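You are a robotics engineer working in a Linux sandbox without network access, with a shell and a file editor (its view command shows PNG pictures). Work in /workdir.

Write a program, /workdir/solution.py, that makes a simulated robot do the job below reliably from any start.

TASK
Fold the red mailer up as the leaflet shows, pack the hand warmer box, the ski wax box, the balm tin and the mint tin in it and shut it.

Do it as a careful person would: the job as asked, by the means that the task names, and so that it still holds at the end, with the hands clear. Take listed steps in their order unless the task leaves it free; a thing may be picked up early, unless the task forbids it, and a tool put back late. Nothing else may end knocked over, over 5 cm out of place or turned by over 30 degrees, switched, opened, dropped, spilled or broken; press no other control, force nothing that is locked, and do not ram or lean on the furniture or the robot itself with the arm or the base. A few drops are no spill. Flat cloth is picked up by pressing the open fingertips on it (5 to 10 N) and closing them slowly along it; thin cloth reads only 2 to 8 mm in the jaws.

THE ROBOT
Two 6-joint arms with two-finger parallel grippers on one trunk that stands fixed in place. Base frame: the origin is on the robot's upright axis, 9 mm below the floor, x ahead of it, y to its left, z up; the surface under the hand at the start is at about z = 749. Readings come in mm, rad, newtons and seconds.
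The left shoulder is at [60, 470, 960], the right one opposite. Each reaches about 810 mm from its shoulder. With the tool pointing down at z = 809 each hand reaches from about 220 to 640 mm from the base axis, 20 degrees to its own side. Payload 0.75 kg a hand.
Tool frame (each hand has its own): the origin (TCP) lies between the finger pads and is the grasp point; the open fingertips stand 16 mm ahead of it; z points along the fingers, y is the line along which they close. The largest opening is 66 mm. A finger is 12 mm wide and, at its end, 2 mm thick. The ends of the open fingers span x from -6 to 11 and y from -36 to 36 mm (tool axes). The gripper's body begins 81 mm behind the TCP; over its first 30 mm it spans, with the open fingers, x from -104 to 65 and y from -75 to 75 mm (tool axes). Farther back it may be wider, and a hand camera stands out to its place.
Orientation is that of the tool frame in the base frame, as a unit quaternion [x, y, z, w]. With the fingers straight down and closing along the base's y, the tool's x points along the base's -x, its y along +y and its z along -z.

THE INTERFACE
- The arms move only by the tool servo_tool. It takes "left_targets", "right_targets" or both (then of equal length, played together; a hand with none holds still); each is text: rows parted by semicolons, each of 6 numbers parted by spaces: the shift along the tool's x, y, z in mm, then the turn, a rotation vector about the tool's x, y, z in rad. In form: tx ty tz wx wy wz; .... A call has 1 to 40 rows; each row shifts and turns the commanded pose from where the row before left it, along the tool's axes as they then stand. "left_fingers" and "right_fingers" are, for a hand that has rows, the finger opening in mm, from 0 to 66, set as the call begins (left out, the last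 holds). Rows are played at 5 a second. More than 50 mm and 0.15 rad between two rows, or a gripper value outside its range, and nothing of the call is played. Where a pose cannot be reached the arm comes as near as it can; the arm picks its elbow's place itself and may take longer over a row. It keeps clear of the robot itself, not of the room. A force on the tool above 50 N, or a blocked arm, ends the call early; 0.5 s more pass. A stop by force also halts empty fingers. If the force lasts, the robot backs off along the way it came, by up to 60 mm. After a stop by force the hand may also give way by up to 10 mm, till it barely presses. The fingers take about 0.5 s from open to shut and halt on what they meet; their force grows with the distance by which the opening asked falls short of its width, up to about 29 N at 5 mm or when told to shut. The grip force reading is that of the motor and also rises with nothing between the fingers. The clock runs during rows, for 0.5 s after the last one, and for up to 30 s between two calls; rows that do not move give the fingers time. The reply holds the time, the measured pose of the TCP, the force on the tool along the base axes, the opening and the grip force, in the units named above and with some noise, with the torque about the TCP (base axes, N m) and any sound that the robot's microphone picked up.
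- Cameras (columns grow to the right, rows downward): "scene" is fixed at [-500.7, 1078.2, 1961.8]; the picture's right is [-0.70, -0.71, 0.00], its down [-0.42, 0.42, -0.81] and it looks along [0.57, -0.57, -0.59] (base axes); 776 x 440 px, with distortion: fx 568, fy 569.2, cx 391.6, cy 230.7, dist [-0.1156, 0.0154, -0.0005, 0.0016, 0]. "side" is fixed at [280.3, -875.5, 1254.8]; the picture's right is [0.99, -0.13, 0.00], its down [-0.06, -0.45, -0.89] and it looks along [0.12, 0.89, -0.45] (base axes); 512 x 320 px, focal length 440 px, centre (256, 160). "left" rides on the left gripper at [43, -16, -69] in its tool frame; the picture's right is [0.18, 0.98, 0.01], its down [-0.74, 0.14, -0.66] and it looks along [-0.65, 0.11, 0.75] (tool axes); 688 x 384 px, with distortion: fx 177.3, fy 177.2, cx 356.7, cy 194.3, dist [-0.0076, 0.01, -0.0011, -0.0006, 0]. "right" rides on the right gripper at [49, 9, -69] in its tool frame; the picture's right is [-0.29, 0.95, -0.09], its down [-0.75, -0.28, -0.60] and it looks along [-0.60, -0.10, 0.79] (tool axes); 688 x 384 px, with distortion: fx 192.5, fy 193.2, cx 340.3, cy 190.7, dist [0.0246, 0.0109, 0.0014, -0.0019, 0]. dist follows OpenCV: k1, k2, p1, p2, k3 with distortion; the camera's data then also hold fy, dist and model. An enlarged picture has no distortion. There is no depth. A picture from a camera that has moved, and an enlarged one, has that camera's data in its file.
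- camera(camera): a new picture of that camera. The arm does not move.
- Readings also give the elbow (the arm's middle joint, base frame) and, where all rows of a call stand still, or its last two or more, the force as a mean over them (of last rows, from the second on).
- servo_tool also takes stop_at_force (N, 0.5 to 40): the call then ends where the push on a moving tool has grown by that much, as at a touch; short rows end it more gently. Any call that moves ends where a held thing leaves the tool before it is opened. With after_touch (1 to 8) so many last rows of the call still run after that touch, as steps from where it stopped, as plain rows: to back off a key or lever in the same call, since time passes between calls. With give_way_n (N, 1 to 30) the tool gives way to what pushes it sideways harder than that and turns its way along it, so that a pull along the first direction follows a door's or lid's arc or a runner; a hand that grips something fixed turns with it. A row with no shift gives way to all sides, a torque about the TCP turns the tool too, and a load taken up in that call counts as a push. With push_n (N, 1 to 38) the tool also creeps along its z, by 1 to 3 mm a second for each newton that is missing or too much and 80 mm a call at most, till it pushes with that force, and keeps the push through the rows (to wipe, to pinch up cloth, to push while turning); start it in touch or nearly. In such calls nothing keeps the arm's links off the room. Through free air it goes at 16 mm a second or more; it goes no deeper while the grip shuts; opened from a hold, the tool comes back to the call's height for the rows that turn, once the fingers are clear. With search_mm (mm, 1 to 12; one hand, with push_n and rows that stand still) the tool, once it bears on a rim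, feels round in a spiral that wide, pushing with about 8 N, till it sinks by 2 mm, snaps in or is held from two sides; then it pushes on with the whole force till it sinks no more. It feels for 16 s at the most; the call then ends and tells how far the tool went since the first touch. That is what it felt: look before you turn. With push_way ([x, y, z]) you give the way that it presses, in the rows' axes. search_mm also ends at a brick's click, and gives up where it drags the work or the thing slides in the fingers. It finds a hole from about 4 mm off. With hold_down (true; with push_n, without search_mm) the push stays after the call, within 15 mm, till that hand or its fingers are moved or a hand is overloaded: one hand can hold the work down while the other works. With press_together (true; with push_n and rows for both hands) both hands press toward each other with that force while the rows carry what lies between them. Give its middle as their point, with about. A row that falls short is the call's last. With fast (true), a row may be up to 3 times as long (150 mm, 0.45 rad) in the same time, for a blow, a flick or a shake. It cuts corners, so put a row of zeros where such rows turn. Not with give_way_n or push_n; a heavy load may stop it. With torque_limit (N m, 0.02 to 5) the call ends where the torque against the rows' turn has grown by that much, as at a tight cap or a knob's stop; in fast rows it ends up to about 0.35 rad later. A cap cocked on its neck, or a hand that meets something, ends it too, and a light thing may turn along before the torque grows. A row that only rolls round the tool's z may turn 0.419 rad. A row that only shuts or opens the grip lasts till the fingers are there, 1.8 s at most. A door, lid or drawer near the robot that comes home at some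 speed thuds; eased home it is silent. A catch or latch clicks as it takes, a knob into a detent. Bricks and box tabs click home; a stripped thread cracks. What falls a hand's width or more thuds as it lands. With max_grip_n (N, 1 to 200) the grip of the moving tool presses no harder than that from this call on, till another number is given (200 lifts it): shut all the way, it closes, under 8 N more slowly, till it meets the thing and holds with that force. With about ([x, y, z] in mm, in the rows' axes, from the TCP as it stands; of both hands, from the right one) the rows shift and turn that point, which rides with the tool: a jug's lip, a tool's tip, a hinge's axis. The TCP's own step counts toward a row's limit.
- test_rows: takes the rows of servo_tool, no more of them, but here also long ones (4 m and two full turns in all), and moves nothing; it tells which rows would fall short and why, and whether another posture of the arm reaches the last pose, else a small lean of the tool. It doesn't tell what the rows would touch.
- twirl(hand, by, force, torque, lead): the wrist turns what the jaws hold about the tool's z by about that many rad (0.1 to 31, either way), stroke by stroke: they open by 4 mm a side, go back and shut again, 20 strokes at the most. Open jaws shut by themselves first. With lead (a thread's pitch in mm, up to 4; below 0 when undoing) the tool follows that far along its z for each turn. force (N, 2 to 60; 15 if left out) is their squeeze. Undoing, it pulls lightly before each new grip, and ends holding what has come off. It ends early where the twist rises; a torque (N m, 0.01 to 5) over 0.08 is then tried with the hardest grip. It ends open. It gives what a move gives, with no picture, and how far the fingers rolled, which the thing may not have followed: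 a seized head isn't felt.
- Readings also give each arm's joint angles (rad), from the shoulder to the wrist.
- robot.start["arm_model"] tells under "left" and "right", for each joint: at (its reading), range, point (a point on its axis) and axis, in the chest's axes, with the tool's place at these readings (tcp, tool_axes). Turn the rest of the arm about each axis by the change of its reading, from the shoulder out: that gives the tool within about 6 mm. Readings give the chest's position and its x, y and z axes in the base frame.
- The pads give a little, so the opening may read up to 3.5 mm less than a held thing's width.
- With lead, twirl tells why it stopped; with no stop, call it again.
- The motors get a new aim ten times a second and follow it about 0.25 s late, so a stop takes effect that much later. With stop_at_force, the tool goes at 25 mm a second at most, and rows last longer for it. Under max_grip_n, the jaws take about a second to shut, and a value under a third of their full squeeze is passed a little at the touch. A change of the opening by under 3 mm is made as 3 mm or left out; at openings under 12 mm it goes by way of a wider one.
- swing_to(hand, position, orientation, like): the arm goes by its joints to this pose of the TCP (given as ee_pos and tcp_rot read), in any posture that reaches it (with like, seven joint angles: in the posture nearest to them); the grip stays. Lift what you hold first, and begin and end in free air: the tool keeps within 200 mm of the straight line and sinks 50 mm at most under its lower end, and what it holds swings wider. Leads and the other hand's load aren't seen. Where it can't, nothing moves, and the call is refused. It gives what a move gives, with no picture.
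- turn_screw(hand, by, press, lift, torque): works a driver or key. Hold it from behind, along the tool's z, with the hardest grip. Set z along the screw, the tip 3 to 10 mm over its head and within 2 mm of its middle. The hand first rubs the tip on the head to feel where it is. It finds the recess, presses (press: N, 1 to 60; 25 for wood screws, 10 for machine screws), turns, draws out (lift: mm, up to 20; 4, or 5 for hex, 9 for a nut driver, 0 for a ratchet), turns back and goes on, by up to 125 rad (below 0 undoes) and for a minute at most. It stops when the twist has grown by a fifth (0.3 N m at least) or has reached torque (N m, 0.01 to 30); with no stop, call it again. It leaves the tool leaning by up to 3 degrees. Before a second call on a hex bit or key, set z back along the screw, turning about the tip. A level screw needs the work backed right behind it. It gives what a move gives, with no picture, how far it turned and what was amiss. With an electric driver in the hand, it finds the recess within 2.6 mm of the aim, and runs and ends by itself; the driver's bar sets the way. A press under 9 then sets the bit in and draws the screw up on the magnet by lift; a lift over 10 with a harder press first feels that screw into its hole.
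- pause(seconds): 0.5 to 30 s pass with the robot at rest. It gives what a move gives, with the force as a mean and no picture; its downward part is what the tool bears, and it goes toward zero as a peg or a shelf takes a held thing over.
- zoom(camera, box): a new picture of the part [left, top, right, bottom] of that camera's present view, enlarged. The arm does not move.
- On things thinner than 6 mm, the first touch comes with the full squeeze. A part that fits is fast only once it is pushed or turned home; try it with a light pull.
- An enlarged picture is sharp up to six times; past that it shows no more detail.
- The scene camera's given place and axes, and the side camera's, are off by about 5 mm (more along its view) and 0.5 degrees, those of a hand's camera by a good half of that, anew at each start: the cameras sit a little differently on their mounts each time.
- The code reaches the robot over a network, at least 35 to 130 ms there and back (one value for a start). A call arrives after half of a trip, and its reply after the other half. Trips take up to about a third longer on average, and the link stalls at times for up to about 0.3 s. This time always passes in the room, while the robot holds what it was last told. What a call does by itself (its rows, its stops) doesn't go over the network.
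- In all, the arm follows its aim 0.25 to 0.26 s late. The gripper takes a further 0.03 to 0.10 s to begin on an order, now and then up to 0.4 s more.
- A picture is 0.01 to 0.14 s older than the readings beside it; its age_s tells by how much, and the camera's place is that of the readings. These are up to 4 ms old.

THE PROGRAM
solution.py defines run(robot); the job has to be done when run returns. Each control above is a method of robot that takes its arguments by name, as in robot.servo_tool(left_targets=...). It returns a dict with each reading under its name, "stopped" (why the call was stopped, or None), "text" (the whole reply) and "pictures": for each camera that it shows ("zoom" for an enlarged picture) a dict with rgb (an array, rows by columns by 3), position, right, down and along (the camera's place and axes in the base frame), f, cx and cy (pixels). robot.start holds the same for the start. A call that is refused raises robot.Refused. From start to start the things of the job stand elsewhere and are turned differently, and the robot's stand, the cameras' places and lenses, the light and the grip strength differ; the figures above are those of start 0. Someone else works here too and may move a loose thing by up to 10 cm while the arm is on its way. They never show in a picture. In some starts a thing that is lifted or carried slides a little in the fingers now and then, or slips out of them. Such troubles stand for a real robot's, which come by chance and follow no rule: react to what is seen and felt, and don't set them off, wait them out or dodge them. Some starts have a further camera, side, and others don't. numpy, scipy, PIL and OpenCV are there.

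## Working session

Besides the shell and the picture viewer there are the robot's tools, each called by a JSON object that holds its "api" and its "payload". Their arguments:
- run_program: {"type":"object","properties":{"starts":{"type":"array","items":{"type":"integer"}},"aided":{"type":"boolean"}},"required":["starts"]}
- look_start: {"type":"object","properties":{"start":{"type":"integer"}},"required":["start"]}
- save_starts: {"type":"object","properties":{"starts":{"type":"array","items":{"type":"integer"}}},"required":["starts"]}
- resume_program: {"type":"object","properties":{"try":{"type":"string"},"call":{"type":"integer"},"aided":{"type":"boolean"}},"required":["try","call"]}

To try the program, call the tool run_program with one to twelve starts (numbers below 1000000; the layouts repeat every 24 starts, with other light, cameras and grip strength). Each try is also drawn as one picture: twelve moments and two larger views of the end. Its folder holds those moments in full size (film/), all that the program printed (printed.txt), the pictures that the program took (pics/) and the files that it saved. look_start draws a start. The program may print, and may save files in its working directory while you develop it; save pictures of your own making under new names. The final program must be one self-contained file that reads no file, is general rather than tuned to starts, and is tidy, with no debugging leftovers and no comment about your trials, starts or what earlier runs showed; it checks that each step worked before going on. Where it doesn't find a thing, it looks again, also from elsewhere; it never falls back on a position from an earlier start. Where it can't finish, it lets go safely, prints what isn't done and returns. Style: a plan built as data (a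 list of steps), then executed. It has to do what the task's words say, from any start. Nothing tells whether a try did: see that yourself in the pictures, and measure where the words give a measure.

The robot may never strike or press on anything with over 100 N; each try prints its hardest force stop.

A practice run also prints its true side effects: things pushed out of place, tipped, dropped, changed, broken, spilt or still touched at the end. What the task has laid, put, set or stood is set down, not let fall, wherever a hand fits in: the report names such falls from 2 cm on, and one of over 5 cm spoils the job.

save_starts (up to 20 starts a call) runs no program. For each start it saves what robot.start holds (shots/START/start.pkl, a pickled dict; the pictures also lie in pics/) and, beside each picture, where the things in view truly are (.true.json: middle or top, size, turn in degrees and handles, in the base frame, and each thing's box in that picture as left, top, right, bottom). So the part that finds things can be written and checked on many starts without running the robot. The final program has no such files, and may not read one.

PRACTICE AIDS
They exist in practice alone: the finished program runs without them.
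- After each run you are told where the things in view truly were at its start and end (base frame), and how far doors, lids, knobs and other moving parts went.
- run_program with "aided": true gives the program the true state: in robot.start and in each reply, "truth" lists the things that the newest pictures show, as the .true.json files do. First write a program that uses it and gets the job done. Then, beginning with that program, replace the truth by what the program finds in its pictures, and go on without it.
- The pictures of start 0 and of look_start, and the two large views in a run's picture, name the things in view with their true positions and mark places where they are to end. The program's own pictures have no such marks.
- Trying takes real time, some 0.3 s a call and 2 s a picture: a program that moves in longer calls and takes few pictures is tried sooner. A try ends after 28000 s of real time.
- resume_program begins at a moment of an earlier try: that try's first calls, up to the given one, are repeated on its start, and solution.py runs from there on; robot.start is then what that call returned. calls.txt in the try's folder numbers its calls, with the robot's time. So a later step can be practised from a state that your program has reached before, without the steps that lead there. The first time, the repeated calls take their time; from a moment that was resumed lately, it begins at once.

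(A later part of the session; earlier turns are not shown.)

```bash
cd /workdir && cat src/10_kin.py src/20_model.py src/25_grips.py src/30_arms.py
```

```text
import collections
import contextlib
import copy
import functools
import itertools
import math
import re

import cv2
import numpy as np
from scipy.spatial import ConvexHull, cKDTree
from scipy.spatial.distance import cdist
from scipy.spatial.transform import Rotation

HANDS = ("left", "right")
SIDE = {"left": 1.0, "right": -1.0}
OTHER = {"left": "right", "right": "left"}
EX, EY, EZ = np.eye(3)
NOTHING = np.zeros((0, 3))


# ---------------------------------------------------------------- poses

def vec(*a):
    return np.array(a, float)


def unit(v):
    v = np.asarray(v, float)
    return v / np.linalg.norm(v)


def rot(w):
    """Rotation matrix of a rotation vector."""
    return cv2.Rodrigues(np.asarray(w, float))[0]


def rotvec(R):
    return Rotation.from_matrix(R).as_rotvec()


def turn(axis, degrees):
    return rot(unit(axis) * math.radians(degrees))


def pose(R=None, p=(0, 0, 0)):
    T = np.eye(4)
    if R is not None:
        T[:3, :3] = R
    T[:3, 3] = p
    return T


def inv(T):
    return pose(T[:3, :3].T, -T[:3, :3].T @ T[:3, 3])


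def apply(T, p):
    return np.asarray(p, float) @ T[:3, :3].T + T[:3, 3]


def blend(A, B, s):
    return pose(A[:3, :3] @ rot(s * rotvec(A[:3, :3].T @ B[:3, :3])), A[:3, 3] + s * (B[:3, 3] - A[:3, 3]))


def heading(T):
    return math.degrees(math.atan2(T[1, 0], T[0, 0]))


def wrap(a):
    return (a + math.pi) % (2 * math.pi) - math.pi


# ---------------------------------------------------------------- arm kinematics
# Joint angles here are those of the right arm; the left arm reads three of them with the other sign.

UPPER_ARM, FOREARM, WRIST_TO_TCP = (59.55, 300.0), 300.0, 199.8
JOINT_LOW = vec(-3.05, -1.81, 0.035, -3.05, -1.83, -3.05)
JOINT_HIGH = vec(3.05, 1.22, 3.10, 3.05, 2.19, 3.05)


def shoulder(hand):
    return vec(60, 470 * SIDE[hand], 960)


def read_joints(hand, reply):
    q = np.array(reply[hand + "_joint angles"], float)[[0, 1, 3, 4, 5, 6]]
    s = -SIDE[hand]
    return q * vec(s, 1, 1, s, 1, s)


def links(hand, q):
    """The frames of the six joints and, last, of the tool."""
    offsets = ((0, 0, 0), (0, 0, 0), (UPPER_ARM[0], 0, UPPER_ARM[1]), (0, 0, 200), (0, 0, FOREARM - 200), (0, 0, 0))
    T, out = pose(p=shoulder(hand)), []
    for axis, angle, offset in zip((EZ, EY, EY, EZ, EY, EZ), q, offsets):
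        T = T @ pose(rot(axis * angle), offset)
        out.append(T)
    return out + [T @ pose(p=(0, 0, WRIST_TO_TCP))]


def forward(hand, q):
    return links(hand, q)[-1]


def joints_for(hand, T, near=None):
    """Joint angles for a tool pose (elbow up; wrist bent down, or as near) and the reach to spare in mm."""
    w = T[:3, 3] - WRIST_TO_TCP * T[:3, 2] - shoulder(hand)
    a, b, d = math.hypot(*UPPER_ARM), FOREARM, np.linalg.norm(w)
    spare, d = a + b - d, min(max(d, 30.0), a + b - 1e-3)
    slope = math.atan2(math.hypot(w[0], w[1]), w[2])
    upper = slope - math.acos((a * a + d * d - b * b) / (2 * a * d))
    fore = slope + math.acos((b * b + d * d - a * a) / (2 * b * d))
    q0, q1 = math.atan2(w[1], w[0]), upper - math.atan2(*UPPER_ARM)
    M = (rot(EZ * q0) @ rot(EY * fore)).T @ T[:3, :3]
    q = vec(q0, q1, fore - q1, math.atan2(M[1, 2], M[0, 2]), math.acos(np.clip(M[2, 2], -1, 1)),
            math.atan2(M[2, 1], -M[2, 0]))
    if near is not None:
        flipped = q * vec(1, 1, 1, 1, -1, 1) + vec(0, 0, 0, math.pi, 0, math.pi)
        q = min((near + wrap(a - near) for a in (q, flipped)), key=lambda a: np.abs(a - near).sum())
    return q, spare
# ---------------------------------------------------------------- the mailer and the hands as shapes
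# Mailer frame: origin on the table under the middle of the floor panel, x along the floor, y toward the lid.

CARD = 2.8


def mailer_panels():
    """name -> (parent, point on the crease, crease axis, outline on the flat blank)."""
    def both(half):
        return half + [(-x, y) for x, y in reversed(half)]

    ear = [(90, 54.3), (132.5, 54.3), (136.5, 58.5), (136.5, 91), (112, 105), (90, 106.5)]
    wing = [(82, 111.5), (90, 112.5), (98, 116.5), (106, 122), (116, 132), (125, 145), (130.7, 153), (130.7, 185),
            (82, 201.5)]
    panels = {
        "floor": (None, (0, 0), EX, both([(93.3, -51.5), (93.3, 51.5)])),
        "front": ("floor", (0, -51.5), -EX, both([(90, -108.7), (90, -51.5)])),
        "back": ("floor", (0, 51.5), EX, both([(90, 51.5), (90, 109.4)])),
        "lid": ("back", (0, 109.4), EX, both([(82, 109.4), (82, 208.5)])),
        "tuck": ("lid", (0, 208.5), EX, both([(77.3, 208.5), (77.3, 237), (75.5, 246), (70.5, 253), (63, 258),
                                              (54.5, 259.7)])),
    }
    for tag, s in (("+", 1), ("-", -1)):
        for name, parent, x, outline in (
                ("outer", "floor", 93.3, [(93.3, -52.6), (151.3, -52.6), (151.3, 52.6), (93.3, 52.6)]),
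                ("top", "outer" + tag, 151.3, [(151.3, -48.5), (158.1, -48.3), (158.1, 48.3), (151.3, 48.5)]),
                ("inner", "top" + tag, 158.1, [(158.1, -48.3), (213.2, -45.6), (213.2, 45.6), (158.1, 48.3)]),
                ("front ear", "front", 90, [(x, -y) for x, y in reversed(ear)]),
                ("back ear", "back", 90, ear),
                ("wing", "lid", 82, wing)):
            panels[name + tag] = (parent, (s * x, 0), -s * EY, [(s * u, v) for u, v in outline[::s]])
    return {name: (parent, vec(*at, CARD / 2), axis, np.array(outline, float))
            for name, (parent, at, axis, outline) in panels.items()}


PANELS = mailer_panels()
CREASES = [name for name in PANELS if name != "floor"]


def panel_poses(folds):
    """For crease angles in degrees: what carries each panel from the flat blank to its place."""
    poses = {"floor": np.eye(4)}
    for name in CREASES:
        parent, at, axis, _ = PANELS[name]
        R = rot(axis * math.radians(folds.get(name, 0.0)))
        poses[name] = poses[parent] @ pose(R, at - R @ at)
    return poses


def inside_by(outline, points):
    """How far 2-D points lie inside a convex anticlockwise outline (below 0: outside)."""
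    along = np.roll(outline, -1, 0) - outline
    inward = np.c_[-along[:, 1], along[:, 0]] / np.linalg.norm(along, axis=1)[:, None]
    return (points @ inward.T - (outline * inward).sum(1)).min(-1)


TIP = vec(2.5, 0, 15.5)


def block(xs, ys, zs):
    return np.stack(np.meshgrid(xs, ys, zs, indexing="ij"), -1).reshape(-1, 3).astype(float)


def finger_hull(s):
    sections = ((0, -5.6, 5.6, 0, 1.8), (44, -21.5, 16, 4.4, 24.5), (60, -27.5, 22, 6, 27.5), (70, -31, 26, 7, 27.7),
                (91, -22.5, 17.5, 7.3, 27.7))
    return np.array([TIP + (x, s * y, -up) for up, x0, x1, y0, y1 in sections for x in (x0, x1) for y in (y0, y1)])


# The convex pieces of a shut gripper in the tool frame, each with the way that it moves as the jaws open.
HAND = [(ConvexHull(corners), way) for corners, way in (
    (finger_hull(1), 0.5), (finger_hull(-1), -0.5),
    (np.vstack([block((-19, 19), (-75, 75), (-75.5,)), block((-24, 24), (-75, 75), (-102,))]), 0),
    (block((-37, 19), (-22, 22), (-90, -175)), 0), (block((-30, 30), (-30, 30), (-175, -225)), 0),
    (np.vstack([block((19,), (-25, 25), (-84, -102)), block((48, 78), (-34, 34), (-70, -98))]), 0),
    (np.array([(x, y, z) for x, z in ((-116, -122), (-104, -100), (-37, -122), (-37, -138), (-75, -141))
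               for y in (-23, 23)], float), 0))]


def hand_hulls(opening):
    return [hull.points + EY * way * opening for hull, way in HAND]


HAND_CORNERS = np.vstack(hand_hulls(66))


def hand_gap(T, opening, points):
    """How far each point lies outside a gripper at pose T."""
    points = apply(inv(T), points)
    return np.min([((points - EY * way * opening) @ hull.equations[:, :3].T + hull.equations[:, 3]).max(1)
                   for hull, way in HAND], 0)


def spread(outline, step):
    """Points along the rim of a panel and, more thinly, over its face."""
    rim = [a + (b - a) * s for a, b in zip(outline, np.roll(outline, -1, 0))
           for s in np.arange(0, 1, 1 / math.ceil(np.linalg.norm(b - a) / step))]
    low, high = outline.min(0), outline.max(0)
    face = np.mgrid[low[0]:high[0]:2 * step, low[1]:high[1]:2 * step].reshape(2, -1).T
    points = np.vstack([rim, face[inside_by(outline, face) > 2]])
    return np.c_[points, np.full(len(points), CARD / 2)]


CARD_POINTS = {name: spread(panel[3], 5.0) for name, panel in PANELS.items()}
HAND_EDGES = [np.vstack([np.linspace(a, b, 2 + int(np.linalg.norm(a - b) / 25))
                         for a, b in hull.points[hull.simplices[:, :2]]] + [hull.points]) for hull, _ in HAND]


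def hand_points(opening):
    return np.vstack([points + EY * way * opening for points, (_, way) in zip(HAND_EDGES, HAND)])


def card(folds, *without):
    """Points all over the mailer when it is folded so, but for some panels."""
    poses = panel_poses(folds)
    return np.vstack([NOTHING] + [apply(poses[name], CARD_POINTS[name]) for name in PANELS if name not in without])
# ---------------------------------------------------------------- ways to put the fingers on the card
# All in the mailer's frame. A side is 1 (its panels end in "+") or -1.

TAG = {1: "+", -1: "-"}
WORKER = {1: "right", -1: "left"}    # the hand on each side when the front wall faces the robot


def tool_at(tip, back, across):
    """The tool pose with its fingertips' middle at tip, its wrist toward back and its y near across."""
    z = -unit(back)
    x = unit(np.cross(across, z))
    R = np.c_[x, np.cross(z, x), z]
    return pose(R, np.asarray(tip, float) - R @ TIP)


def tip_of(T):
    return apply(T, TIP)


def backed(T, by):
    return T @ pose(p=(0, 0, -by))


def raised(T, by):
    return pose(p=(0, 0, by)) @ T


def outside_point(folds, panel, at, off=0.0):
    return apply(panel_poses(folds)[panel], (*at, -off))


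def stages(folds, key):
    """Crease angles from these on to those of a key, in small steps."""
    n = max(1, math.ceil(max(abs(angle - folds[crease]) for crease, angle in key.items()) / 9))
    return [{**folds, **{c: folds[c] + (angle - folds[c]) * (i + 1) / n for c, angle in key.items()}} for i in range(n)]


def sprung(angle):
    """About where a crease comes to rest after it was folded this far."""
    return 0.65 * angle - 10


def pinch_pose(folds, panel, at, toward):
    """Fingers on both faces of a panel at a point of the flat blank, the wrist toward an angle in its plane."""
    return panel_poses(folds)[panel] @ tool_at((*at, CARD / 2), turn(EZ, toward) @ EX, EZ)


def crank_pose(flap, at, lean, angle, opening, height=0.0):
    """One fingertip on the card at a point behind a flap's crease, the other toward its edge and raised by an angle.
    The hand leans along the crease, and so stands on the fingertips' corners."""
    axis = PANELS[flap][2]
    inward, R = np.cross(axis, EZ), turn(axis, angle)
    pivot = vec(*at, CARD + height + 2 * max(0.0, math.sin(math.radians(angle))))
    R = R @ turn(inward, lean)
    return tool_at(pivot + R @ (5.6 * np.sign(lean) * axis - inward * opening / 2), R @ EZ, R @ inward)


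def scoop_pose(side, x, z, slope):
    """Fingers above and below a side strip, the wrist outward and up by slope, and leaning away from the lid."""
    R = turn(-side * EY, slope)
    return tool_at((side * x, -24, z), R @ EX * side - 0.35 * EY, R @ EZ)


def straddle(side, outer, top, inner):
    """One fingertip behind the inner wall and one behind the outer wall of a side strip: the pose and the opening."""
    folds = {"outer" + TAG[side]: outer, "top" + TAG[side]: top, "inner" + TAG[side]: inner}
    touch = outside_point(folds, "inner" + TAG[side], (side * 188, -8))
    R = turn(side * EY, min(56, 180 - outer - (top + inner) / 2))
    across, normal = R @ EX * side, panel_poses(folds)["outer" + TAG[side]][:3, 2]
    opening = (outside_point(folds, "outer" + TAG[side], (side * 120, 0)) - touch) @ normal / (across @ normal + 1e-9)
    opening = opening if 0 < opening < 55 and outer >= 80 else 55
    skew = np.interp(outer + top + inner, (200, 260), (0, 0.45))
    return tool_at(touch + across * opening / 2, R @ EZ - skew * EY, across), opening


def wall_grip(side, height=42.0, opening=9.0, lean=0.0):
    """Fingers down both faces of a rolled side wall, the outer one on it."""
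    R = turn(side * EY, lean)
    return tool_at(vec(side * 94.7, -5, height) - R @ EX * side * opening / 2, R @ EZ - 0.47 * EY, R @ EX * side)
# ---------------------------------------------------------------- moving the arms

class Trouble(Exception):
    """A step did not work."""


class NoWay(Trouble):
    """An arm cannot get somewhere; it has not moved."""


JOINT_AXES = (2, 1, 1, 2, 1, 2)
STIFFNESS = vec(55, 240, 280, 80, 120, 15) * 1e3     # of the joints, N mm / rad
MASSES = ((1, (10, 0, 200), 0.8), (2, (0, 0, 105), 0.32), (3, (0, 0, 51), 0.41), (4, (0, 0, 46), 0.115),
          (5, (-10, 0, 115), 0.6))


class Arm:
    """One arm: its readings, its command, and the errors between its readings and its true pose."""

    def __init__(self, hand, reply):
        self.hand = hand
        self.zero = np.zeros(6)      # true joint angles less the read ones
        self.shift = np.zeros(3)     # true place of the shoulder less the nominal one
        self.way = np.zeros(6)       # the way that each joint moved last
        self.read(reply)
        self.rest_here()

    def read(self, reply):
        self.q = read_joints(self.hand, reply)
        self.width = reply[self.hand + "_gripper_width"]
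        self.force = np.array(reply[self.hand + "_force"], float)

    def rest_here(self):
        self.aim, self.passed, self.order = self.q.copy(), self.q.copy(), self.q.copy()
        self.command = forward(self.hand, self.q)

    def true_pose(self, q=None):
        return pose(p=self.shift) @ forward(self.hand, (self.q if q is None else q) + self.zero)

    def readings_for(self, T, near):
        q, spare = joints_for(self.hand, pose(p=-self.shift) @ T, near + self.zero)
        return q - self.zero, spare

    def trail(self, q):
        """Reading less command: weight pulls each joint down, and friction leaves it behind."""
        frames = links(self.hand, q)
        load = np.zeros(6)
        for k, middle, mass in MASSES:
            p = apply(frames[k], middle)
            load[:k + 1] += [T[:3, a] @ np.cross(p - T[:3, 3], -EZ * mass * 9.81e-3)
                             for T, a in zip(frames[:k + 1], JOINT_AXES)]
        sag = vec(0, 0.3, 0, 0, 0, 0) + vec(0, 0.145, 0.12, 0.7, 0.4, 0) * load
        lag = vec(0.13, 0.62 + 0.075 * abs(load[1]), 0.35, 0.17, 0.2, 0.17)
        return np.radians(sag - self.way * lag)

    def give(self, q, push):
        """How far each joint gives when the fingertips push with this force."""
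        frames = links(self.hand, q + self.zero)
        tip = apply(frames[-1], TIP)
        return np.array([T[:3, a] @ np.cross(tip - T[:3, 3], push) for T, a in zip(frames, JOINT_AXES)]) / STIFFNESS

    def lead(self, aim):
        """The joint command that brings the readings to aim."""
        moving = np.abs(aim - self.passed) > 0.0012
        self.way[moving] = np.sign(aim - self.passed)[moving]
        self.passed[moving] = aim[moving]
        self.order[moving] = (aim - self.trail(aim))[moving]
        self.aim = aim
        return self.order

    def rows(self, aims, push):
        rows = []
        for aim in aims:
            step = inv(self.command) @ forward(self.hand, self.lead(aim) + self.give(aim, push))
            row = np.r_[step[:3, 3], rotvec(step[:3, :3])]
            row = np.round(row / max(1, np.linalg.norm(row[:3]) / 49.5, np.linalg.norm(row[3:]) / 0.149), 5)
            self.command = self.command @ pose(rot(row[3:]), row[:3])
            rows.append(" ".join("%.5f" % x for x in row))
        return ";".join(rows)

    def off_platform(self, q):
        corners = apply(forward(self.hand, q), HAND_CORNERS)
        return np.maximum(corners[:, 0] - 180, corners[:, 2] - 850).min()

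    def follow(self, poses, q, least=-math.inf):
        """The readings along poses from posture q on, and the least room (degrees) left to the arm's limits."""
        path, room = [], 90.0
        for T in poses:
            q, spare = self.readings_for(T, q)
            path.append(q)
            room = min(room, (spare - 3) / 1.5, np.degrees(np.minimum(q - JOINT_LOW, JOINT_HIGH - q)).min(),
                       math.degrees(abs(q[4])) * 1.2 - 6, 2 * self.off_platform(q))
            if room < least:
                break
        return path, room

    def postures(self, poses, least=-math.inf):
        """For each wrist posture at the first pose: the room left along the poses, and the joint angles."""
        q = self.readings_for(poses[0], self.aim)[0]
        starts = [np.r_[q[:3], wrap(a)] for a in (q[3:], q[3:] * (1, -1, 1) + (math.pi, 0, math.pi))]
        return [(self.follow(poses, q, least)[1], q) for q in starts]
```

```bash
cd /workdir && cat src/35_rig.py src/57_handler.py
```

```text
def slide(A, B, s):
    """A pose between two tool poses, with the fingertips on the straight line."""
    R = blend(A, B, s)[:3, :3]
    return pose(R, tip_of(A) * (1 - s) + tip_of(B) * s - R @ TIP)


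def steps_between(A, B, step, swivel):
    return max(1, math.ceil(max(np.linalg.norm(tip_of(A) - tip_of(B)) / step,
                                np.linalg.norm(rotvec(A[:3, :3].T @ B[:3, :3])) / swivel)))


def filled(poses, step=25.0, swivel=0.2):
    out = [poses[0]]
    for A, B in zip(poses, poses[1:]):
        n = steps_between(A, B, step, swivel)
        out += [slide(A, B, (k + 1) / n) for k in range(n)]
    return out


ROLLS = (np.eye(4), pose(p=TIP) @ pose(turn(EZ, 180)) @ pose(p=-TIP))


class Way:
    """Tool poses for a hand to pass. scenes: for each pose, the card that it has to keep off; bears: where it
    presses, so that the table has to be under it; rolls: how the hand may face; note: for whoever made it."""

    def __init__(self, hand, poses, opening, scenes=None, bears=None, rolls=ROLLS, note=None):
        self.hand, self.opening, self.bears, self.rolls, self.note = hand, opening, bears, rolls, note
        self.poses, self.dense = np.array(poses), np.array(filled(poses))
        self.scenes = scenes or [NOTHING] * len(poses)


class Rig:
    """Both arms, and what is known of the things that they have to keep clear of."""

    def __init__(self, robot):
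        self.robot = robot
        self.arms = {hand: Arm(hand, robot.start) for hand in HANDS}
        self.table = 742.0           # height of the table top
        self.box = None              # pose of the mailer
        self.folds = dict.fromkeys(CREASES, 0.0)
        self.edge = None             # a frame on the table's near edge, x toward the table
        self.things = np.array([(500 + 0.5 * z, y, 742 + z) for y in range(-700, 701, 25) for z in range(0, 400, 25)])
        self.rolls = dict.fromkeys(HANDS, ROLLS[0])
        self.heard = ""
        self.random = np.random.default_rng(0)

    def take(self, reply):
        for arm in self.arms.values():
            arm.read(reply)
        self.heard += reply["text"]

    def card_points(self):
        return apply(self.box, card(self.folds))

    def on_table(self, points):
        return np.min(apply(inv(self.edge), points)[..., 0])

    def arm_line(self, hand, q):
        frames = links(hand, q + self.arms[hand].zero)
        return np.vstack([np.linspace(frames[2][:3, 3], frames[4][:3, 3], 8),
                          apply(frames[-1], [(0, 0, -165), (0, 0, -130)])])

    def clearance(self, hand, q, opening, points, other=True, tips=True):
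        """The least gap between this arm and the table, the robot's platform, the other arm and some points."""
        T, line = self.arms[hand].true_pose(q), self.arm_line(hand, q)
        corners = apply(T, np.vstack(hand_hulls(opening)[0 if tips else 2:]))
        gaps = [corners[:, 2].min() - self.table, self.arms[hand].off_platform(q) + 8]
        near = points[np.linalg.norm(points - line[-1], axis=1) < 190]
        if len(near):
            gaps += [hand_gap(T, opening, near).min() - CARD / 2, cdist(line[:8], points[::5]).min() - 40]
        if other:
            arm = self.arms[OTHER[hand]]
            U, theirs = arm.true_pose(), self.arm_line(arm.hand, arm.q)
            gaps.append(cdist(line, theirs).min() - 75)
            if gaps[-1] < 220:
                gaps += [hand_gap(T, opening, theirs).min() - 38, hand_gap(U, arm.width, line).min() - 38,
                         hand_gap(T, opening, apply(U, hand_points(arm.width))).min()]
        return min(gaps)

    def swing(self, hand, aim):
        arm = self.arms[hand]
        order = arm.lead(aim)
        T, s = forward(hand, order), -SIDE[hand]
        try:
            reply = self.robot.swing_to(hand=hand, position=T[:3, 3].tolist(),
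                                        orientation=Rotation.from_matrix(T[:3, :3]).as_quat().tolist(),
                                        like=np.insert(order * vec(s, 1, 1, s, 1, s), 2, 0).tolist())
        except self.robot.Refused as refusal:
            arm.lead(arm.q.copy())
            raise NoWay("the %s arm cannot swing there: %s" % (hand, refusal))
        arm.command = T
        self.take(reply)
        if reply["stopped"]:
            arm.rest_here()
            raise Trouble("the %s arm was stopped: %s" % (hand, reply["stopped"]))

    def travel(self, hand, goal, opening=None):
        """Swing through free air to these joint angles, by a detour where the direct way is not clear."""
        arm = self.arms[hand]
        start, width = arm.aim, max(arm.width, opening or 0)
        points = self.things if self.box is None else np.vstack([self.card_points()[::2], self.things])
        ends = [self.clearance(hand, q, width, points) for q in (start, goal)]

        def length(a, b):
            return np.linalg.norm((a - b) * vec(450, 450, 350, 200, 200, 100))

        def is_clear(route):
            for a, b in zip(route, route[1:]):
                low = min(forward(hand, q)[2, 3] for q in (a, b)) - 40
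                for q in self.random.permutation(np.linspace(a, b, 2 + int(length(a, b) / 18))):
                    need = min([22] + [gap - 3 + 0.15 * length(q, end) for gap, end in zip(ends, (start, goal))])
                    if forward(hand, q)[2, 3] < low or self.clearance(hand, q, width, points) < need:
                        return False
            return True

        def drawn_in(q, by):
            wrist = links(hand, q)[4][:3, 3] + by
            return np.r_[joints_for(hand, pose(p=wrist + WRIST_TO_TCP * EZ))[0][:3], q[3:]]

        routes = [[start, goal]]
        for k in range(240):
            by = [(self.random.normal(size=3) * 0.45 + (-0.2, 0.5 * SIDE[hand], 0.8)) * (40 + k) for _ in range(2)]
            between = start + (goal - start) * self.random.uniform(size=6)
            vias = [drawn_in(between, by[0])] if k % 2 else [drawn_in(start, by[0]), drawn_in(goal, by[k % 4 // 2])]
            if all(((q > JOINT_LOW + 0.03) & (q < JOINT_HIGH - 0.03)).all() and q[2] > 0.4 for q in vias):
                routes.append([start, *vias, goal])
        routes.sort(key=lambda route: sum(60 + length(a, b) for a, b in zip(route, route[1:])))
        route = next(filter(is_clear, routes), None)
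        if route is None:
            raise NoWay("the %s arm has no clear way" % hand)
        for q in route[1:]:
            self.swing(hand, q)
        if opening is not None and abs(opening - arm.width) > 1.5:
            self.grip(hand, opening)

    def withdraw(self, hand):
        """Take a hand up and over to its own side."""
        T = tool_at((320, SIDE[hand] * 420, self.table + 230), EZ, EY)
        if np.linalg.norm(tip_of(T) - tip_of(self.arms[hand].true_pose())) > 40:
            self.travel(hand, self.arms[hand].readings_for(T, vec(0, 0, 1.5, 0, 1.5, 0))[0])

    def play(self, aims, push=(0, 0, 0), loose=False, **options):
        """Servo along joint angles, for one hand or both. loose: it is no fault if the card leaves the fingers."""
        k, n = 0, len(next(iter(aims.values())))
        while k < n:
            rows = {hand + "_targets": self.arms[hand].rows(path[k:k + 39] + path[k:k + 39][-1:], push)
                    for hand, path in aims.items()}
            reply = self.robot.servo_tool(**rows, **options)
            self.take(reply)
            stop = reply["stopped"] or ("out of reach" if "out of reach" in reply["text"] else "")
            if not stop:
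                k += 39
                continue
            others = {hand: [self.arms[hand].aim] * n for hand in HANDS}
            for hand in HANDS:
                self.arms[hand].rest_here()
            row = re.search(r"row (\d+)", stop)
            if not (loose and "left the tool" in stop):
                raise Trouble("a move was cut short: " + stop)
            k = min(k + (max(0, int(row.group(1)) - 2) if row else 38), n - 1)
            for hand, path in {**others, **aims}.items():
                self.swing(hand, path[k])

    def move(self, poses, step=20.0, swivel=0.13, opening=None, **options):
        """Lead the fingertips through poses (hand -> list; lists of one length), step mm at most in each row."""
        ways = {hand: [self.arms[hand].true_pose(self.arms[hand].aim)] + list(way) for hand, way in poses.items()}
        aims = {hand: [self.arms[hand].aim] for hand in ways}
        for k in range(1, len(next(iter(ways.values())))):
            n = max(steps_between(way[k - 1], way[k], step, swivel) for way in ways.values())
            for hand, way in ways.items():
                path, room = self.arms[hand].follow([slide(way[k - 1], way[k], (i + 1) / n) for i in range(n)],
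                                                    aims[hand][-1])
                if room < 0:
                    raise Trouble("the %s arm cannot follow the move" % hand)
                aims[hand] += path
        if opening is not None:
            options.update({hand + "_fingers": float(np.clip(opening, 0, 66)) for hand in ways})
        self.play({hand: path[1:] for hand, path in aims.items()}, **options)

    def grip(self, hand, opening, force=200, push=(0, 0, 0)):
        self.play({hand: [self.arms[hand].aim]}, push, max_grip_n=force, **{hand + "_fingers": opening})

    def rate(self, ways, frame, least=0.0, other=False):
        """The way that suits its arm best in this frame: its merit (up to 1), the way, its roll, the first joints."""
        best = (least, None, None, None)
        for way in ways:
            arm = self.arms[way.hand]
            limit = 1 if way.bears is None else min(1, (self.on_table(apply(frame, way.bears)) - 8) / 15)
            for roll in way.rolls:
                for room, q in arm.postures(frame @ way.dense @ roll, 18 * best[0]):
                    merit = min(room / 18, limit) - 0.01 * np.abs(q - arm.aim).sum()
                    path = arm.follow(frame @ way.poses @ roll, q)[0] if merit > best[0] else []
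                    for at, scene in zip(path, way.scenes):
                        if merit > best[0]:
                            points = np.vstack([apply(frame, scene), self.things])
                            merit = min(merit, (self.clearance(way.hand, at, way.opening, points, other, False) + 5) / 10)
                    if merit > best[0]:
                        best = (merit, way, roll, q)
        return best

    def begin(self, ways, opening=None, frame=None):
        """Take a hand to the start of the best of these ways, which lie in the mailer's frame if in no other."""
        _, way, roll, q = self.rate(ways, self.box if frame is None else frame, other=True)
        if way is None:
            raise NoWay("no posture of the arm has room for this")
        self.rolls[way.hand] = roll
        self.travel(way.hand, q, way.opening if opening is None else opening)
        return way

    def work(self, poses, **options):
        """Move through poses given in the mailer's frame, with each hand facing as it began."""
        self.move({hand: [self.box @ T @ self.rolls[hand] for T in way] for hand, way in poses.items()}, **options)
# ---------------------------------------------------------------- taking hold of the mailer and shifting it

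WORK_PLACE, LEEWAY = vec(395, -25, -95), vec(25, 40, 12)      # x, y and turn of the mailer that suit both arms
MIDDLE = vec(0, 60, 0)               # of the flat blank
CRANK = 40                           # degrees by which the hand tips to lift a flat flap
LIFTED = 12                          # degrees from which a finger gets under a flap

# Flaps with a free edge: a point on the crease, the length from there to the edge, and where to pinch the flap.
Flap = collections.namedtuple("Flap", "root length grips toward")
FLAPS = {"front": Flap((0, -51.5), 48.6, [(30, -91), (-30, -91)], -90),
         "back ear+": Flap((90, 73), 46.5, [(121, 73)], 0), "back ear-": Flap((-90, 73), 46.5, [(-121, 73)], 180),
         "front ear+": Flap((90, -73), 46.5, [(121, -73)], 0), "front ear-": Flap((-90, -73), 46.5, [(-121, -73)], 180),
         "wing+": Flap((82, 169), 48.7, [(114, 169)], 0), "wing-": Flap((-82, 169), 48.7, [(-114, 169)], 180),
         "tuck": Flap((0, 208.5), 51.2, [(0, 243)], 90)}


class Pinch(Way):
    """A way to take a panel by its faces, with the hand set as for the first key, and to lead it through the rest:
    one leg for each key, and a last one that carries the mailer through the poses of a route."""

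    def __init__(self, hand, folds, panel, at, toward, *keys, route=(), rolls=ROLLS):
        self.folds, self.legs, self.route = {**folds, **keys[0]}, [], route
        held = pinch_pose(self.folds, panel, at, toward)
        first = pose(p=tip_of(pinch_pose(folds, panel, at, toward)) - tip_of(held)) @ held
        poses, scenes = [backed(first, 30), first, held], [card(folds, panel)] * 2 + [card(self.folds, panel)]
        for key in keys[1:]:
            between = stages(self.folds, key)
            self.folds = between[-1]
            self.legs.append([pinch_pose(f, panel, at, toward) for f in between])
            poses, scenes = poses + self.legs[-1], scenes + [card(f, panel) for f in between]
        if route:
            self.legs.append([T @ poses[-1] for T in route])
            poses, scenes = poses + self.legs[-1], scenes + [apply(T, scenes[-1]) for T in route]
        self.folds = {crease: self.folds[crease] for key in keys for crease in key}
        super().__init__(hand, poses + [backed(poses[-1], 35)], 6, scenes + scenes[-1:], rolls=rolls)


class Handler(Mover):
    """Takes hold of the card, and shifts the mailer to where the arms have room for the next fold."""

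    def pinch(self, way, opening=26, first=True):
        """Take hold of the card. first: the other hand does not hold it."""
        if first:
            self.withdraw(OTHER[way.hand])
        self.begin([way], opening)
        if first:
            self.glance(way.hand)
        self.work({way.hand: way.poses[1:2]}, step=8)
        self.work({way.hand: [way.poses[2]] * 3}, opening=0, max_grip_n=200)
        if not 0.8 < self.arms[way.hand].width < 4.5:
            raise Trouble("the fingers missed the card")

    def lead_on(self, way):
        self.folds.update(way.folds)
        for leg in way.legs:
            self.work({way.hand: leg}, step=12)

    def let_go(self, hand, opening=26, by=35):
        arm = self.arms[hand]
        self.grip(hand, opening)
        self.move({hand: [backed(arm.true_pose(arm.aim), by)]}, step=12)

    def fold(self, way, first=True):
        self.pinch(way, first=first)
        self.lead_on(way)
        self.let_go(way.hand)

    def cranking(self, flap):
        """Ways to lift a flat flap. A fingertip that bears on a crease sticks in it, so it is set well behind."""
        root, length = FLAPS[flap][:2]
        at = root + np.cross(PANELS[flap][2], EZ)[:2] * (61 - length)
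        around = card(self.folds, *[c for c, T in panel_poses(self.folds).items() if T[2, 2] > 0.98], flap)
        stances = [functools.partial(crank_pose, flap, at, lean) for lean in (0, 20, -20)]
        return [Way(hand, [stance(0, 66, 25), stance(0, 66), stance(CRANK, 66), stance(20, 66, 45)], 66, [around] * 4,
                    bears=(*at, 0), note=(flap, stance)) for hand in HANDS for stance in stances]

    def crank(self, way):
        """Lift a flat flap off the table: one fingertip pins the card down, the other draws the flap's edge up."""
        hand, (flap, stance), push = way.hand, way.note, (0, 0, -18)
        arm, least = self.arms[hand], FLAPS[flap].length + 4
        self.withdraw(OTHER[hand])
        self.begin([way])
        self.glance(hand)
        down = stance(self.random.uniform(-2.1, -1.5), arm.width)
        self.work({hand: [raised(down, 8)]})
        self.work({hand: [down]}, step=3)
        self.work({hand: [down]}, push=push)
        self.work({hand: [down] * 5}, push=push, opening=least, max_grip_n=6)
        if arm.width > least + 1.5:
            self.folds[flap] = sprung(1.25 * CRANK)
            self.work({hand: [stance(s * CRANK, arm.width - 4 * s * s) for s in np.linspace(0.1, 1, 8)]}, push=push)
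            self.work({hand: [stance(CRANK, 66)] * 3}, opening=66)
            self.work({hand: [stance(CRANK, 66, 10), way.poses[-1]]})
        else:
            self.work({hand: [raised(down, 25)]})
        self.look(hand, flap)

    def standing(self, box, shape, things):
        """How well the mailer lies at this pose: clear of other things, and with its floor on the table."""
        gap = things.query(apply(box, shape), distance_upper_bound=30)[0].min()
        return min(1, (gap - 8) / 18, (self.on_table(apply(box, CARD_POINTS["floor"])) + 25) / 30)

    def routes(self, goal, sense):
        """Rows of poses by which the mailer gets to a pose without brushing anything, turning in this sense."""
        shape, things = card(self.folds)[::2], cKDTree(self.things)
        first, last = [np.r_[apply(T, MIDDLE)[:2], heading(T)] for T in (self.box, goal)]
        last[2] = first[2] + sense * ((sense * (last[2] - first[2]) + 30) % 360 - 30)
        need = min(0.3, self.standing(self.box, shape, things) - 0.25)
        for k in range(120):
            via = (first + last) / 2 + self.random.normal(size=3) * (8, 8, 2) * min(k, 12)
            route = [self.placed(*at) @ pose(p=-MIDDLE) for a, b in ((first, via), (via, last))
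                     for at in np.linspace(a, b, 2 + int(np.linalg.norm((a - b) * (1, 1, 3)) / 25))[1:]]
            if all(self.standing(T, shape, things) > need for T in route):
                yield route

    def holds(self):
        """How the mailer can be held as it is folded now: arguments for a Pinch."""
        holds = [(name, at, flap.toward + skew, {name: max(50, self.folds[name])}) for name, flap in FLAPS.items()
                 if self.folds[name] > LIFTED for at in flap.grips for skew in (0, 35, -35)]
        by_wall = [hold for hold in holds if hold[0] == "front"]
        return by_wall if self.folds["front"] > 55 else holds + [(*hold, {"front": 90}) for hold in by_wall]

    def shifting(self, goal, sense):
        """A way to slide the mailer to a pose or, if no arm can go that far, toward it; or None."""
        routes = [[inv(self.box) @ T for T in route] for route in itertools.islice(self.routes(goal, sense), 10)]
        for share, route in itertools.product((1, 0.6, 0.3), routes):
            route = route[:math.ceil(share * len(route))]
            ways = [Pinch(hand, self.folds, *hold, route=[raised(T, 3) for T in route] + route[-1:])
                    for hold in self.holds() for hand in HANDS]
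            way = self.rate(ways, self.box, 0.2 * share)[1]
            if way:
                return way
        return None

    def shift(self, goal):
        """Slide the mailer to a pose by a flap; where none is to be had, lift one."""
        sense = math.copysign(1, heading(inv(self.box) @ goal))
        for _ in range(12):
            way = self.shifting(goal, sense)
            if way:
                end = self.box @ way.route[-1]
                self.fold(way)
                self.box = end
                self.look(way.hand, *way.folds)
                if np.allclose(end, goal):
                    return
                continue
            flat = [flap for flap in FLAPS if max(self.folds[flap], self.folds["back"]) <= LIFTED]
            way = next(filter(None, (self.rate(self.cranking(flap), self.box, 0.15)[1] for flap in flat)), None)
            if way:
                self.crank(way)
            else:
                sense = -sense
        raise NoWay("there is no way to shift the mailer")

    def arrange(self, choices):
        """See that the mailer lies where the arms have room for a move. choices gives, for each part of the move,
        the ways to do it; the best way for each part is returned."""
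        def merit(at, least):
            box = self.placed(*at)
            worst = min(0.8, self.standing(box, shape, things))
            for ways in parts:
                if worst > least:
                    worst = min(worst, self.rate(ways, box, least)[0])
            return worst

        for enough in (0.45, 0.25, 0.1, 0):
            parts, shape, things, place = choices(), card(self.folds)[::2], cKDTree(self.things), self.unknowns()[PLACE]
            now = merit(place, -2)
            best = now - 0.2
            for k in range(400 * (now < enough)):
                at = (self.random.normal(WORK_PLACE, LEEWAY * (0.3 + k / 80)) if k < 240 and k % 4 < 3
                      else self.random.normal(place, LEEWAY / 3))
                detour = 0.04 * np.linalg.norm((at - WORK_PLACE) / LEEWAY)
                found = merit(at, best + detour) - detour
                if found > best + 1e-6:
                    best, place = found, at
            if now > 0 and best < now + 0.05:
                return [self.rate(ways, self.box)[1] for ways in parts]
            if merit(place, 0) <= 0:
                break
            self.shift(self.placed(*place))
        raise NoWay("the mailer has no place where the arms have room")
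```

```bash
cd /workdir && cat src/60_folds.py src/70_plan.py; cat exp/dev3.py
```

```text
# ---------------------------------------------------------------- folding the walls

class Folder(Handler):
    """The moves that make a tray of the blank. The mailer is so light that it always has to be held."""

    def __init__(self, robot):
        super().__init__(robot)
        self.latched = set()         # the sides whose tab has clicked home
        self.flattened = 0           # how often the front wall has been folded as far as it goes

    def clamping(self, side):
        """A way to hold the mailer by a finished side wall."""
        return Way(WORKER[side], [backed(wall_grip(side), 40), wall_grip(side)], 30)

    def clamp(self, way):
        self.withdraw(OTHER[way.hand])
        self.begin([way])
        self.glance(way.hand)
        self.work({way.hand: way.poses[1:]}, step=8)
        self.grip(way.hand, 0, 20)
        if not 5 < self.arms[way.hand].width < 13:
            raise Trouble("the fingers missed the side wall")
        self.work({way.hand: way.poses[1:]}, push=(0, 0, -3))

    def raise_front(self):
        """Fold the front wall far over the floor, so that it springs back no farther than upright."""
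        def choices():
            keys = {"front": max(50, self.folds["front"])}, {"front": 138}, {"front": 144}, {"front": 88}
            return [[Pinch(hand, self.folds, "front", (-30 * SIDE[hand], -88), -90 - skew * SIDE[hand], *keys)
                     for hand in HANDS for skew in (0, 30)]]

        if self.folds["front"] <= LIFTED:
            way = self.rate(self.cranking("front"), self.box, 0.15)[1] or self.arrange(lambda: [self.cranking("front")])[0]
            return self.crank(way) if self.folds["front"] <= LIFTED else None
        way, = self.arrange(choices)
        self.pinch(way)
        self.folds["front"] = sprung(144)
        for leg, force in zip(way.legs, (0, 22, 0)):
            self.work({way.hand: leg + leg[-1:] * 3}, push=(0, 0, -force))
        self.let_go(way.hand)
        self.flattened += 1
        self.look(way.hand, "front", "front ear+", "front ear-")

    def raise_back(self):
        """The back wall has no free edge, so it is led up by an ear."""
        ear, back = "back ear+", self.folds["back"]
        if back < 25 and self.folds[ear] <= LIFTED:
            return self.crank(*self.arrange(lambda: [self.cranking(ear)]))
        if back < 25:
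            keys = {ear: 60}, {ear: 30, "back": 40}, {ear: 0, "back": 95}, {ear: 10, "back": 60}
        else:
            keys = {ear: 10, "back": max(58, back)}, {ear: 0, "back": 80}, {"back": 140}, {"back": 78}
        self.fold(*self.arrange(lambda: [[Pinch("right", self.folds, ear, (118, 87), 45, *keys)]]))
        self.look("right", "back", ear)

    def steadying(self, side, route=()):
        """Ways for the hand on one side to hold the front wall upright."""
        return [Pinch(WORKER[side], self.folds, "front", (side * x, -85), -90 + side * skew, {}, {"front": 88}, route=route)
                for x, skew in ((50, 25),)]

    def fold_ears(self, side):
        """Sweep both ears of a side far in with the shut fingertips, while the other hand holds the front wall."""
        def sweep(wall, y):
            def at(angle, out):
                return outside_point({wall: walls[wall], ear: angle}, ear, (side * (90 + out), y), 2)

            ear = wall + " ear" + TAG[side]
            first = min(self.folds[ear], 20)
            tips = [at(first - 22, 70), at(first - 35, 40)] + [at(angle, 35) for angle in np.linspace(first, 150, 11)]
            return [tool_at(p, (side, 0, 1), EY) for p in tips + [at(110, 35), at(80, 38), (side * 155, 0, 30)]]

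        hand, walls = WORKER[side], {"front": 88, "back": self.folds["back"]}
        way = Way(hand, sweep("back", 71.5) + sweep("front", -71.5), 0)
        _, hold = self.arrange(lambda: [[way], self.steadying(-side)])
        self.pinch(hold)
        self.lead_on(hold)
        self.begin([way])
        self.folds.update(dict.fromkeys(ears(side), sprung(140)))
        self.work({hand: way.poses[1:]}, step=10)
        self.let_go(hold.hand)
        self.look(hand, *ears(side), "back")

    def crease_strip(self, side):
        """Slide the fingers along a side strip to its top crease, and fold both that and the strip's foot. The other
        hand tips the mailer, so that a finger gets under the strip."""
        def at_top(outer, slope, out=57.0):
            x, _, z = turn(-EY, outer) @ EX * out + (93.3, 0, 1.4)
            return scoop_pose(side, x, z, slope)

        hand = WORKER[side]
        scoop = [scoop_pose(side, x, z, 45) for x, z in ((232, 34), (226, 15), (198, 15), (175, 40))] + [at_top(35, 45)]
        bend = [at_top(50, 52), at_top(68, 68), at_top(85, 85), at_top(70, 92, 58), at_top(50, 100, 59),
                at_top(30, 108, 60), at_top(10, 112, 60), at_top(30, 105, 60), at_top(45, 98, 60)]
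        way = Way(hand, scoop + bend + [backed(bend[-1], 75)], 4)
        way.scenes = [card(self.folds, *strip(side))] * len(way.poses)
        tipped = pose(p=PANELS["back"][1]) @ pose(turn(EX, -11)) @ pose(p=-PANELS["back"][1])
        _, hold = self.arrange(lambda: [[way], self.steadying(-side, [tipped])])
        self.pinch(hold)
        self.lead_on(hold)
        self.begin([way], 22)
        self.work({hand: scoop[1:3]}, step=8)
        self.work({hold.hand: hold.legs[0][-1:]}, step=8)
        self.work({hand: scoop[3:]}, step=8)
        self.grip(hand, 0)
        if not 0.8 < self.arms[hand].width < 4.5:
            raise Trouble("the fingers missed the side strip")
        self.folds.update(zip(strip(side), (34, 49, 3)))
        self.work({hand: bend})
        self.let_go(hand, 24, 75)
        self.let_go(hold.hand)
        self.look(hand, *strip(side))

    def roll_strip(self, side):
        """Raise a side strip and roll it in over the ears till its tab clicks home. The ears are low enough only
        while the front and back walls stand upright, so the other hand holds up the back wall."""
        hand, (outer, top, inner) = WORKER[side], (self.folds[c] for c in strip(side))
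        rise = [straddle(side, *angles) for angles in np.linspace((min(outer, 70) - 12, top, inner), (82, top + 12, inner), 6)]
        roll = [straddle(side, 88, max(top, 75), inner + 3)] + [straddle(side, 90, 90, angle)
                                                              for angle in np.linspace(inner + 6, 79, 6)]
        way = Way(hand, [backed(rise[0][0], 15)] + [T for T, _ in rise + roll] + [wall_grip(side, 17, lean=-10)], 30)
        way.scenes = [card({**self.folds, "back": 90}, *strip(side), *ears(side), "floor")] * len(way.poses)
        if self.latched:
            _, hold = self.arrange(lambda: [[way], [self.clamping(-side)]])
            self.clamp(hold)
        else:
            ear = "back ear" + TAG[-side]
            _, hold = self.arrange(lambda: [[way], [Pinch(OTHER[hand], self.folds, ear, (-side * 117, 87), 90 + side * 34,
                                                          {}, {ear: 80, "back": 72}, {"back": 90})]])
            self.pinch(hold)
            self.work({hold.hand: hold.legs[0]})
        self.begin([way], rise[-1][1])
        self.work({hand: [T for T, _ in rise]}, step=10, loose=True)
        if not self.latched:
            self.work({hold.hand: hold.legs[1]})
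        self.heard = ""
        for T, opening in roll:
            self.work({hand: [T]}, opening=opening, step=8, loose=True, max_grip_n=15)
        self.seat_tab(side)
        self.let_go(hold.hand, 28)
        self.look(hand, *strip(side), *ears(-side), "front", "back")

    def seat_tab(self, side):
        """Squeeze a rolled wall at its foot, rock it and press it down, till its tab is heard to click."""
        def work(T, **options):
            self.work({WORKER[side]: [T] * 3}, step=3, loose=True, **options)

        for lean in (-8, -12, -15):
            work(wall_grip(side, 28, 26), opening=26)
            work(wall_grip(side, 17, 28))
            work(wall_grip(side, 17, 14), opening=0, max_grip_n=20)
            if "click" not in self.heard:
                work(wall_grip(side, 17, lean=lean))
            work(wall_grip(side, 15), push=(0, 0, -22))
            work(wall_grip(side, 16))
            if "click" in self.heard:
                self.latched.add(side)
                self.folds.update(dict.fromkeys([*strip(side), *ears(side), "front", "back"], 90))
                break
        else:
            self.folds.update(zip(strip(side), (50, 50, 60)))
        work(wall_grip(side, 17), opening=26)
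        self.work({WORKER[side]: [backed(wall_grip(side, 17), 75)]}, loose=True)

    def roll_side(self, side):
        outer, top, inner = strip(side)
        if self.folds[outer] < 15 and min(self.folds[ear] for ear in ears(side)) < 55:
            self.fold_ears(side)
        elif self.folds[top] + self.folds[inner] < 32:
            self.crease_strip(side)
        else:
            self.roll_strip(side)


def strip(side):
    return [name + TAG[side] for name in ("outer", "top", "inner")]


def ears(side):
    return [name + TAG[side] for name in ("front ear", "back ear")]
# ---------------------------------------------------------------- the plan

Step = collections.namedtuple("Step", "what move done")
ROUNDS = 7                           # a step's move is repeated till the step is done, at most so often


def make_plan(p):
    def folded(least, *creases):
        return lambda: min(p.folds[crease] for crease in creases) >= least

    def packing(good, side, under=None):
        return Step("pack the " + good.name, lambda: p.pack(good, side, under), lambda: good.seat is not None)

    warmer, wax, balm, mint = p.goods
    return [
        Step("find the mailer and the things to pack", p.survey, lambda: p.unsure is not None),
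        Step("clear the middle of the table", p.clear_table, lambda: not p.in_the_way()),
        Step("fold the front wall up", p.raise_front, lambda: p.folds["front"] >= 88 - 8 * p.flattened),
        Step("fold the back wall up", p.raise_back, folded(54, "back")),
        Step("fold the left ears in", lambda: p.fold_ears(-1), folded(55, *ears(-1))),
        Step("fold the right ears in", lambda: p.fold_ears(1), folded(55, *ears(1))),
        Step("raise the right side wall and roll it in", lambda: p.roll_side(1), lambda: 1 in p.latched),
        Step("raise the left side wall and roll it in", lambda: p.roll_side(-1), lambda: -1 in p.latched),
        packing(warmer, -1),
        packing(wax, 1),
        packing(balm, -1, warmer),
        packing(mint, 1, wax),
        Step("fold the tuck flap and the lid's wings", p.fold_flaps, folded(40, "tuck", "wing+", "wing-")),
        Step("shut the lid", p.shut, folded(84, "lid")),
    ]


def run(robot):
    packer = Packer(robot)
    plan = make_plan(packer)
    for k, step in enumerate(plan):
        for _ in range(ROUNDS):
            if not step.done() and not packer.lost:
                try:
                    step.move()
                except Trouble as trouble:
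                    print("While trying to %s: %s." % (step.what, trouble))
                    packer.recover()
        if not step.done() or packer.lost:
            print("Not done: " + "; ".join(step.what for step in plan[k:]) + ".")
            break
    else:
        print("The mailer is folded, packed and shut.")
    for hand in HANDS:
        with contextlib.suppress(Trouble):
            packer.withdraw(hand)
import pickle,traceback,time,sys
np.set_printoptions(precision=1,suppress=True,linewidth=200)
NAMES={'front wall':'front','back wall':'back','lid':'lid','tuck flap':'tuck'}
for a,b in (('left','-'),('right','+')):
    for c,d in (('outer wall','outer'),('wall top','top'),('inner wall','inner'),('front ear','front ear'),('back ear','back ear'),('lid wing','wing')): NAMES[a+' '+c]=d+b
def short(k): return k.replace('front ear','fe').replace('back ear','be').replace('outer','o').replace('inner','i').replace('top','t').replace('wing','w').replace('front','F').replace('back','B')
LOG=open('log.txt','w',buffering=1)
def say(*a): LOG.write(' '.join(map(str,a))+'\n')
def print(*a): say('##',*a)
STOP_AFTER=3;STOP_AT=None;STATE=None
class Stop(Exception): pass
class Count:
    def __init__(s,r): s.r=r;s.n=0;s.start=r.start;s.Refused=r.Refused
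    def __getattr__(s,k):
        def f(**a): s.n+=1;return getattr(s.r,k)(**a)
        return f
Plain=Packer
class Packer(Plain):
    def __init__(s,robot):
        global P;P=s
        s.tfolds=dict.fromkeys(CREASES,0.);s.titems={};s.tbox=None;s.shots=[];s.off=np.eye(4);s.troubles=0;s.states={};s.m=None
        super().__init__(Count(robot))
        if STATE: s.restore(pickle.loads(STATE))
        s.take(robot.start)
    def state(s):
        d={k:v for k,v in s.__dict__.items() if k not in ('robot','arms','latest','shots','goods','states','last','heard','unsure')}
        d['goods']=[g.__dict__ for g in s.goods];d['unsure']=s.unsure.data[::2].astype(np.float32) if s.unsure else None;d['arms']={h:a.__dict__ for h,a in s.arms.items()};d['n']=s.robot.n
        return pickle.dumps(d)
    def restore(s,d):
        for g,v in zip(s.goods,d.pop('goods')): g.__dict__.update(v)
        for h,v in d.pop('arms').items(): s.arms[h].__dict__.update(v)
        s.robot.n=d.pop('n')+2;s.__dict__.update(d);s.unsure=cKDTree(s.unsure)
    def take(s,r):
        super().take(r);s.t=r.get('time_s',0);s.fresh=set();s.last=r;s.truth(r)
        ex=[l for l in r['text'].split('\n') if not l.startswith(('left_','right_','time_s','chest','left joints','right joints','stops so'))]
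        if ex: say('  TEXT',str(ex)[:200])
    def truth(s,r):
        for t in r.get('truth',[]):
            if t['name']=='red mailer': s.tbox=pose(turn(EZ,t['yaw']),(*t['centre'][:2],t['centre'][2]-1.4));s.m=(t['centre'],t['yaw'],t['tilt'])
            elif 'now' in t: s.tfolds[NAMES[t['name'][11:]]]=t['now'];s.fresh.add(NAMES[t['name'][11:]])
            elif 'centre' in t:
                o=s.titems.get(t['name'],t);s.titems[t['name']]=t
                if np.abs(vec(*o['centre'])-t['centre']).max()>2: say('  moved',t['name'],t['centre'],t['yaw'],t.get('tilt'),'in box',apply(inv(s.tbox),t['centre']))
    def photograph(s,hand,margin=4):
        r=s.robot.camera(camera=hand);pic=r['pictures'][hand];s.truth(r)
        s.shots.append(dict(hand=hand,pic={**pic,'rgb':None},n=s.robot.n,arms={h:(a.q,a.width) for h,a in s.arms.items()},t=s.t,tbox=s.tbox,tfolds=dict(s.tfolds),fresh=set(s.fresh),x=s.unknowns(),items=dict(s.titems),off=s.off,why=[f.name for f in traceback.extract_stack()][-6:]))
        s.shots[-1]['png']=cv2.imencode('.png',np.asarray(pic['rgb']))[1]
        view=s.latest[hand]=View(pic,s.arms[hand]);s.screen(view,margin)
        if hand in s.redness: view.judge(*s.redness[hand])
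        return view
    def calibrate(s):
        v=super().calibrate()
        if s.m: s.off=s.box@inv(s.tbox);say('# cal',s.box[:3,3]-s.tbox[:3,3])
        return v
    def err(s):
        if not s.m: return ''
        D=inv(s.off@s.tbox)@s.box;return 'd(%.0f %.0f %.0f)%s'%(*D[:2,3],heading(D),' tilt%d'%s.m[2] if s.m[2] else '')
    def look(s,h,*c):
        n=len(s.shots);who=sys._getframe(1).f_code.co_name;t0=time.process_time();x0=s.unknowns()
        try: super().look(h,*c)
        finally:
            for sh in s.shots[n:]: sh['look']=(n,c,x0)
            fr=set().union(*[sh['fresh'] for sh in s.shots[n:]])
            say('# %s c%d t%d v%d:%d cpu%d'%(who,s.robot.n,s.t,n,len(s.shots)-n,time.process_time()-t0),'(%.0f %.0f %.0f)'%tuple(s.unknowns()[:3]),s.err(),' '.join('%s=%.0f'%(short(k),v)+('/%.0f'%s.tfolds[k] if k in fr and abs(v-s.tfolds[k])>3 else '') for k,v in s.folds.items() if (k in c and len(c)<16) or (k in fr and abs(v-s.tfolds[k])>5) or abs(v-x0[4+CREASES.index(k)])>5))
        s.states[s.robot.n]=s.state()
        if STOP_AT and STOP_AT(s): raise Stop()
    def glance(s,h):
        try: super().glance(h)
        finally: say('   glance v%d %.2f'%(len(s.shots)-1,s.missing))
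    def spot(s,g):
        n=len(s.shots);super().spot(g);t=s.titems.get(g.name)
        if t: say(' spot',g.name,len(s.shots)-n,g.pose[:2,3]-apply(s.off,t['centre'])[:2],g.size-t['size'][1::-1],'%.0f'%((heading(g.pose)-t['yaw'])%180-90))
    def play(s,aims,*a,**k):
        try: super().play(aims,*a,**k)
        finally:
            f=sys._getframe(1)
            while f.f_code.co_name in ('move','work','grip'): f=f.f_back
            if f.f_code.co_name not in ('look','travel','spot','look_round'):
                say('  ',f.f_code.co_name,'c%d'%s.robot.n,*['%s e%s w%.1f'%(h[0],tip_of(inv(s.box)@a.true_pose())-tip_of(inv(s.box)@a.true_pose(a.aim)),a.width) for h in aims for a in [s.arms[h]]],s.err(),' '.join('%s=%.0f'%(short(k),v) for k,v in s.tfolds.items() if abs(v)>=2 and k in s.fresh))
    def recover(s):
        e=sys.exc_info()[1];say('## at',[(f.name,f.lineno) for f in traceback.extract_tb(e.__traceback__)][1:],'c%d'%s.robot.n)
        s.troubles+=1
        if s.troubles>=STOP_AFTER: raise Stop()
        super().recover()
plain_run=run
def run(robot):
    if STATE: robot.start['pictures']={h:robot.camera(camera=h)['pictures'][h] for h in HANDS};d=pickle.loads(STATE)['arms'];[robot.start.setdefault(h+k,v) for h in HANDS for k,v in (('_joint angles',np.insert(d[h]['q']*vec(*[-SIDE[h],1,1,-SIDE[h],1,-SIDE[h]]),2,0)),('_gripper_width',66),('_force',[0,0,0]))]
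    try: plain_run(robot)
    except Stop: say('## stop')
    except Exception as e: say('## CRASH',traceback.format_exc()[-900:])
    pickle.dump(dict(shots=P.shots,x=P.unknowns(),redness=P.redness,start=robot.start),open('shots.pkl','wb'));pickle.dump(P.states,open('states.pkl','wb'))
```

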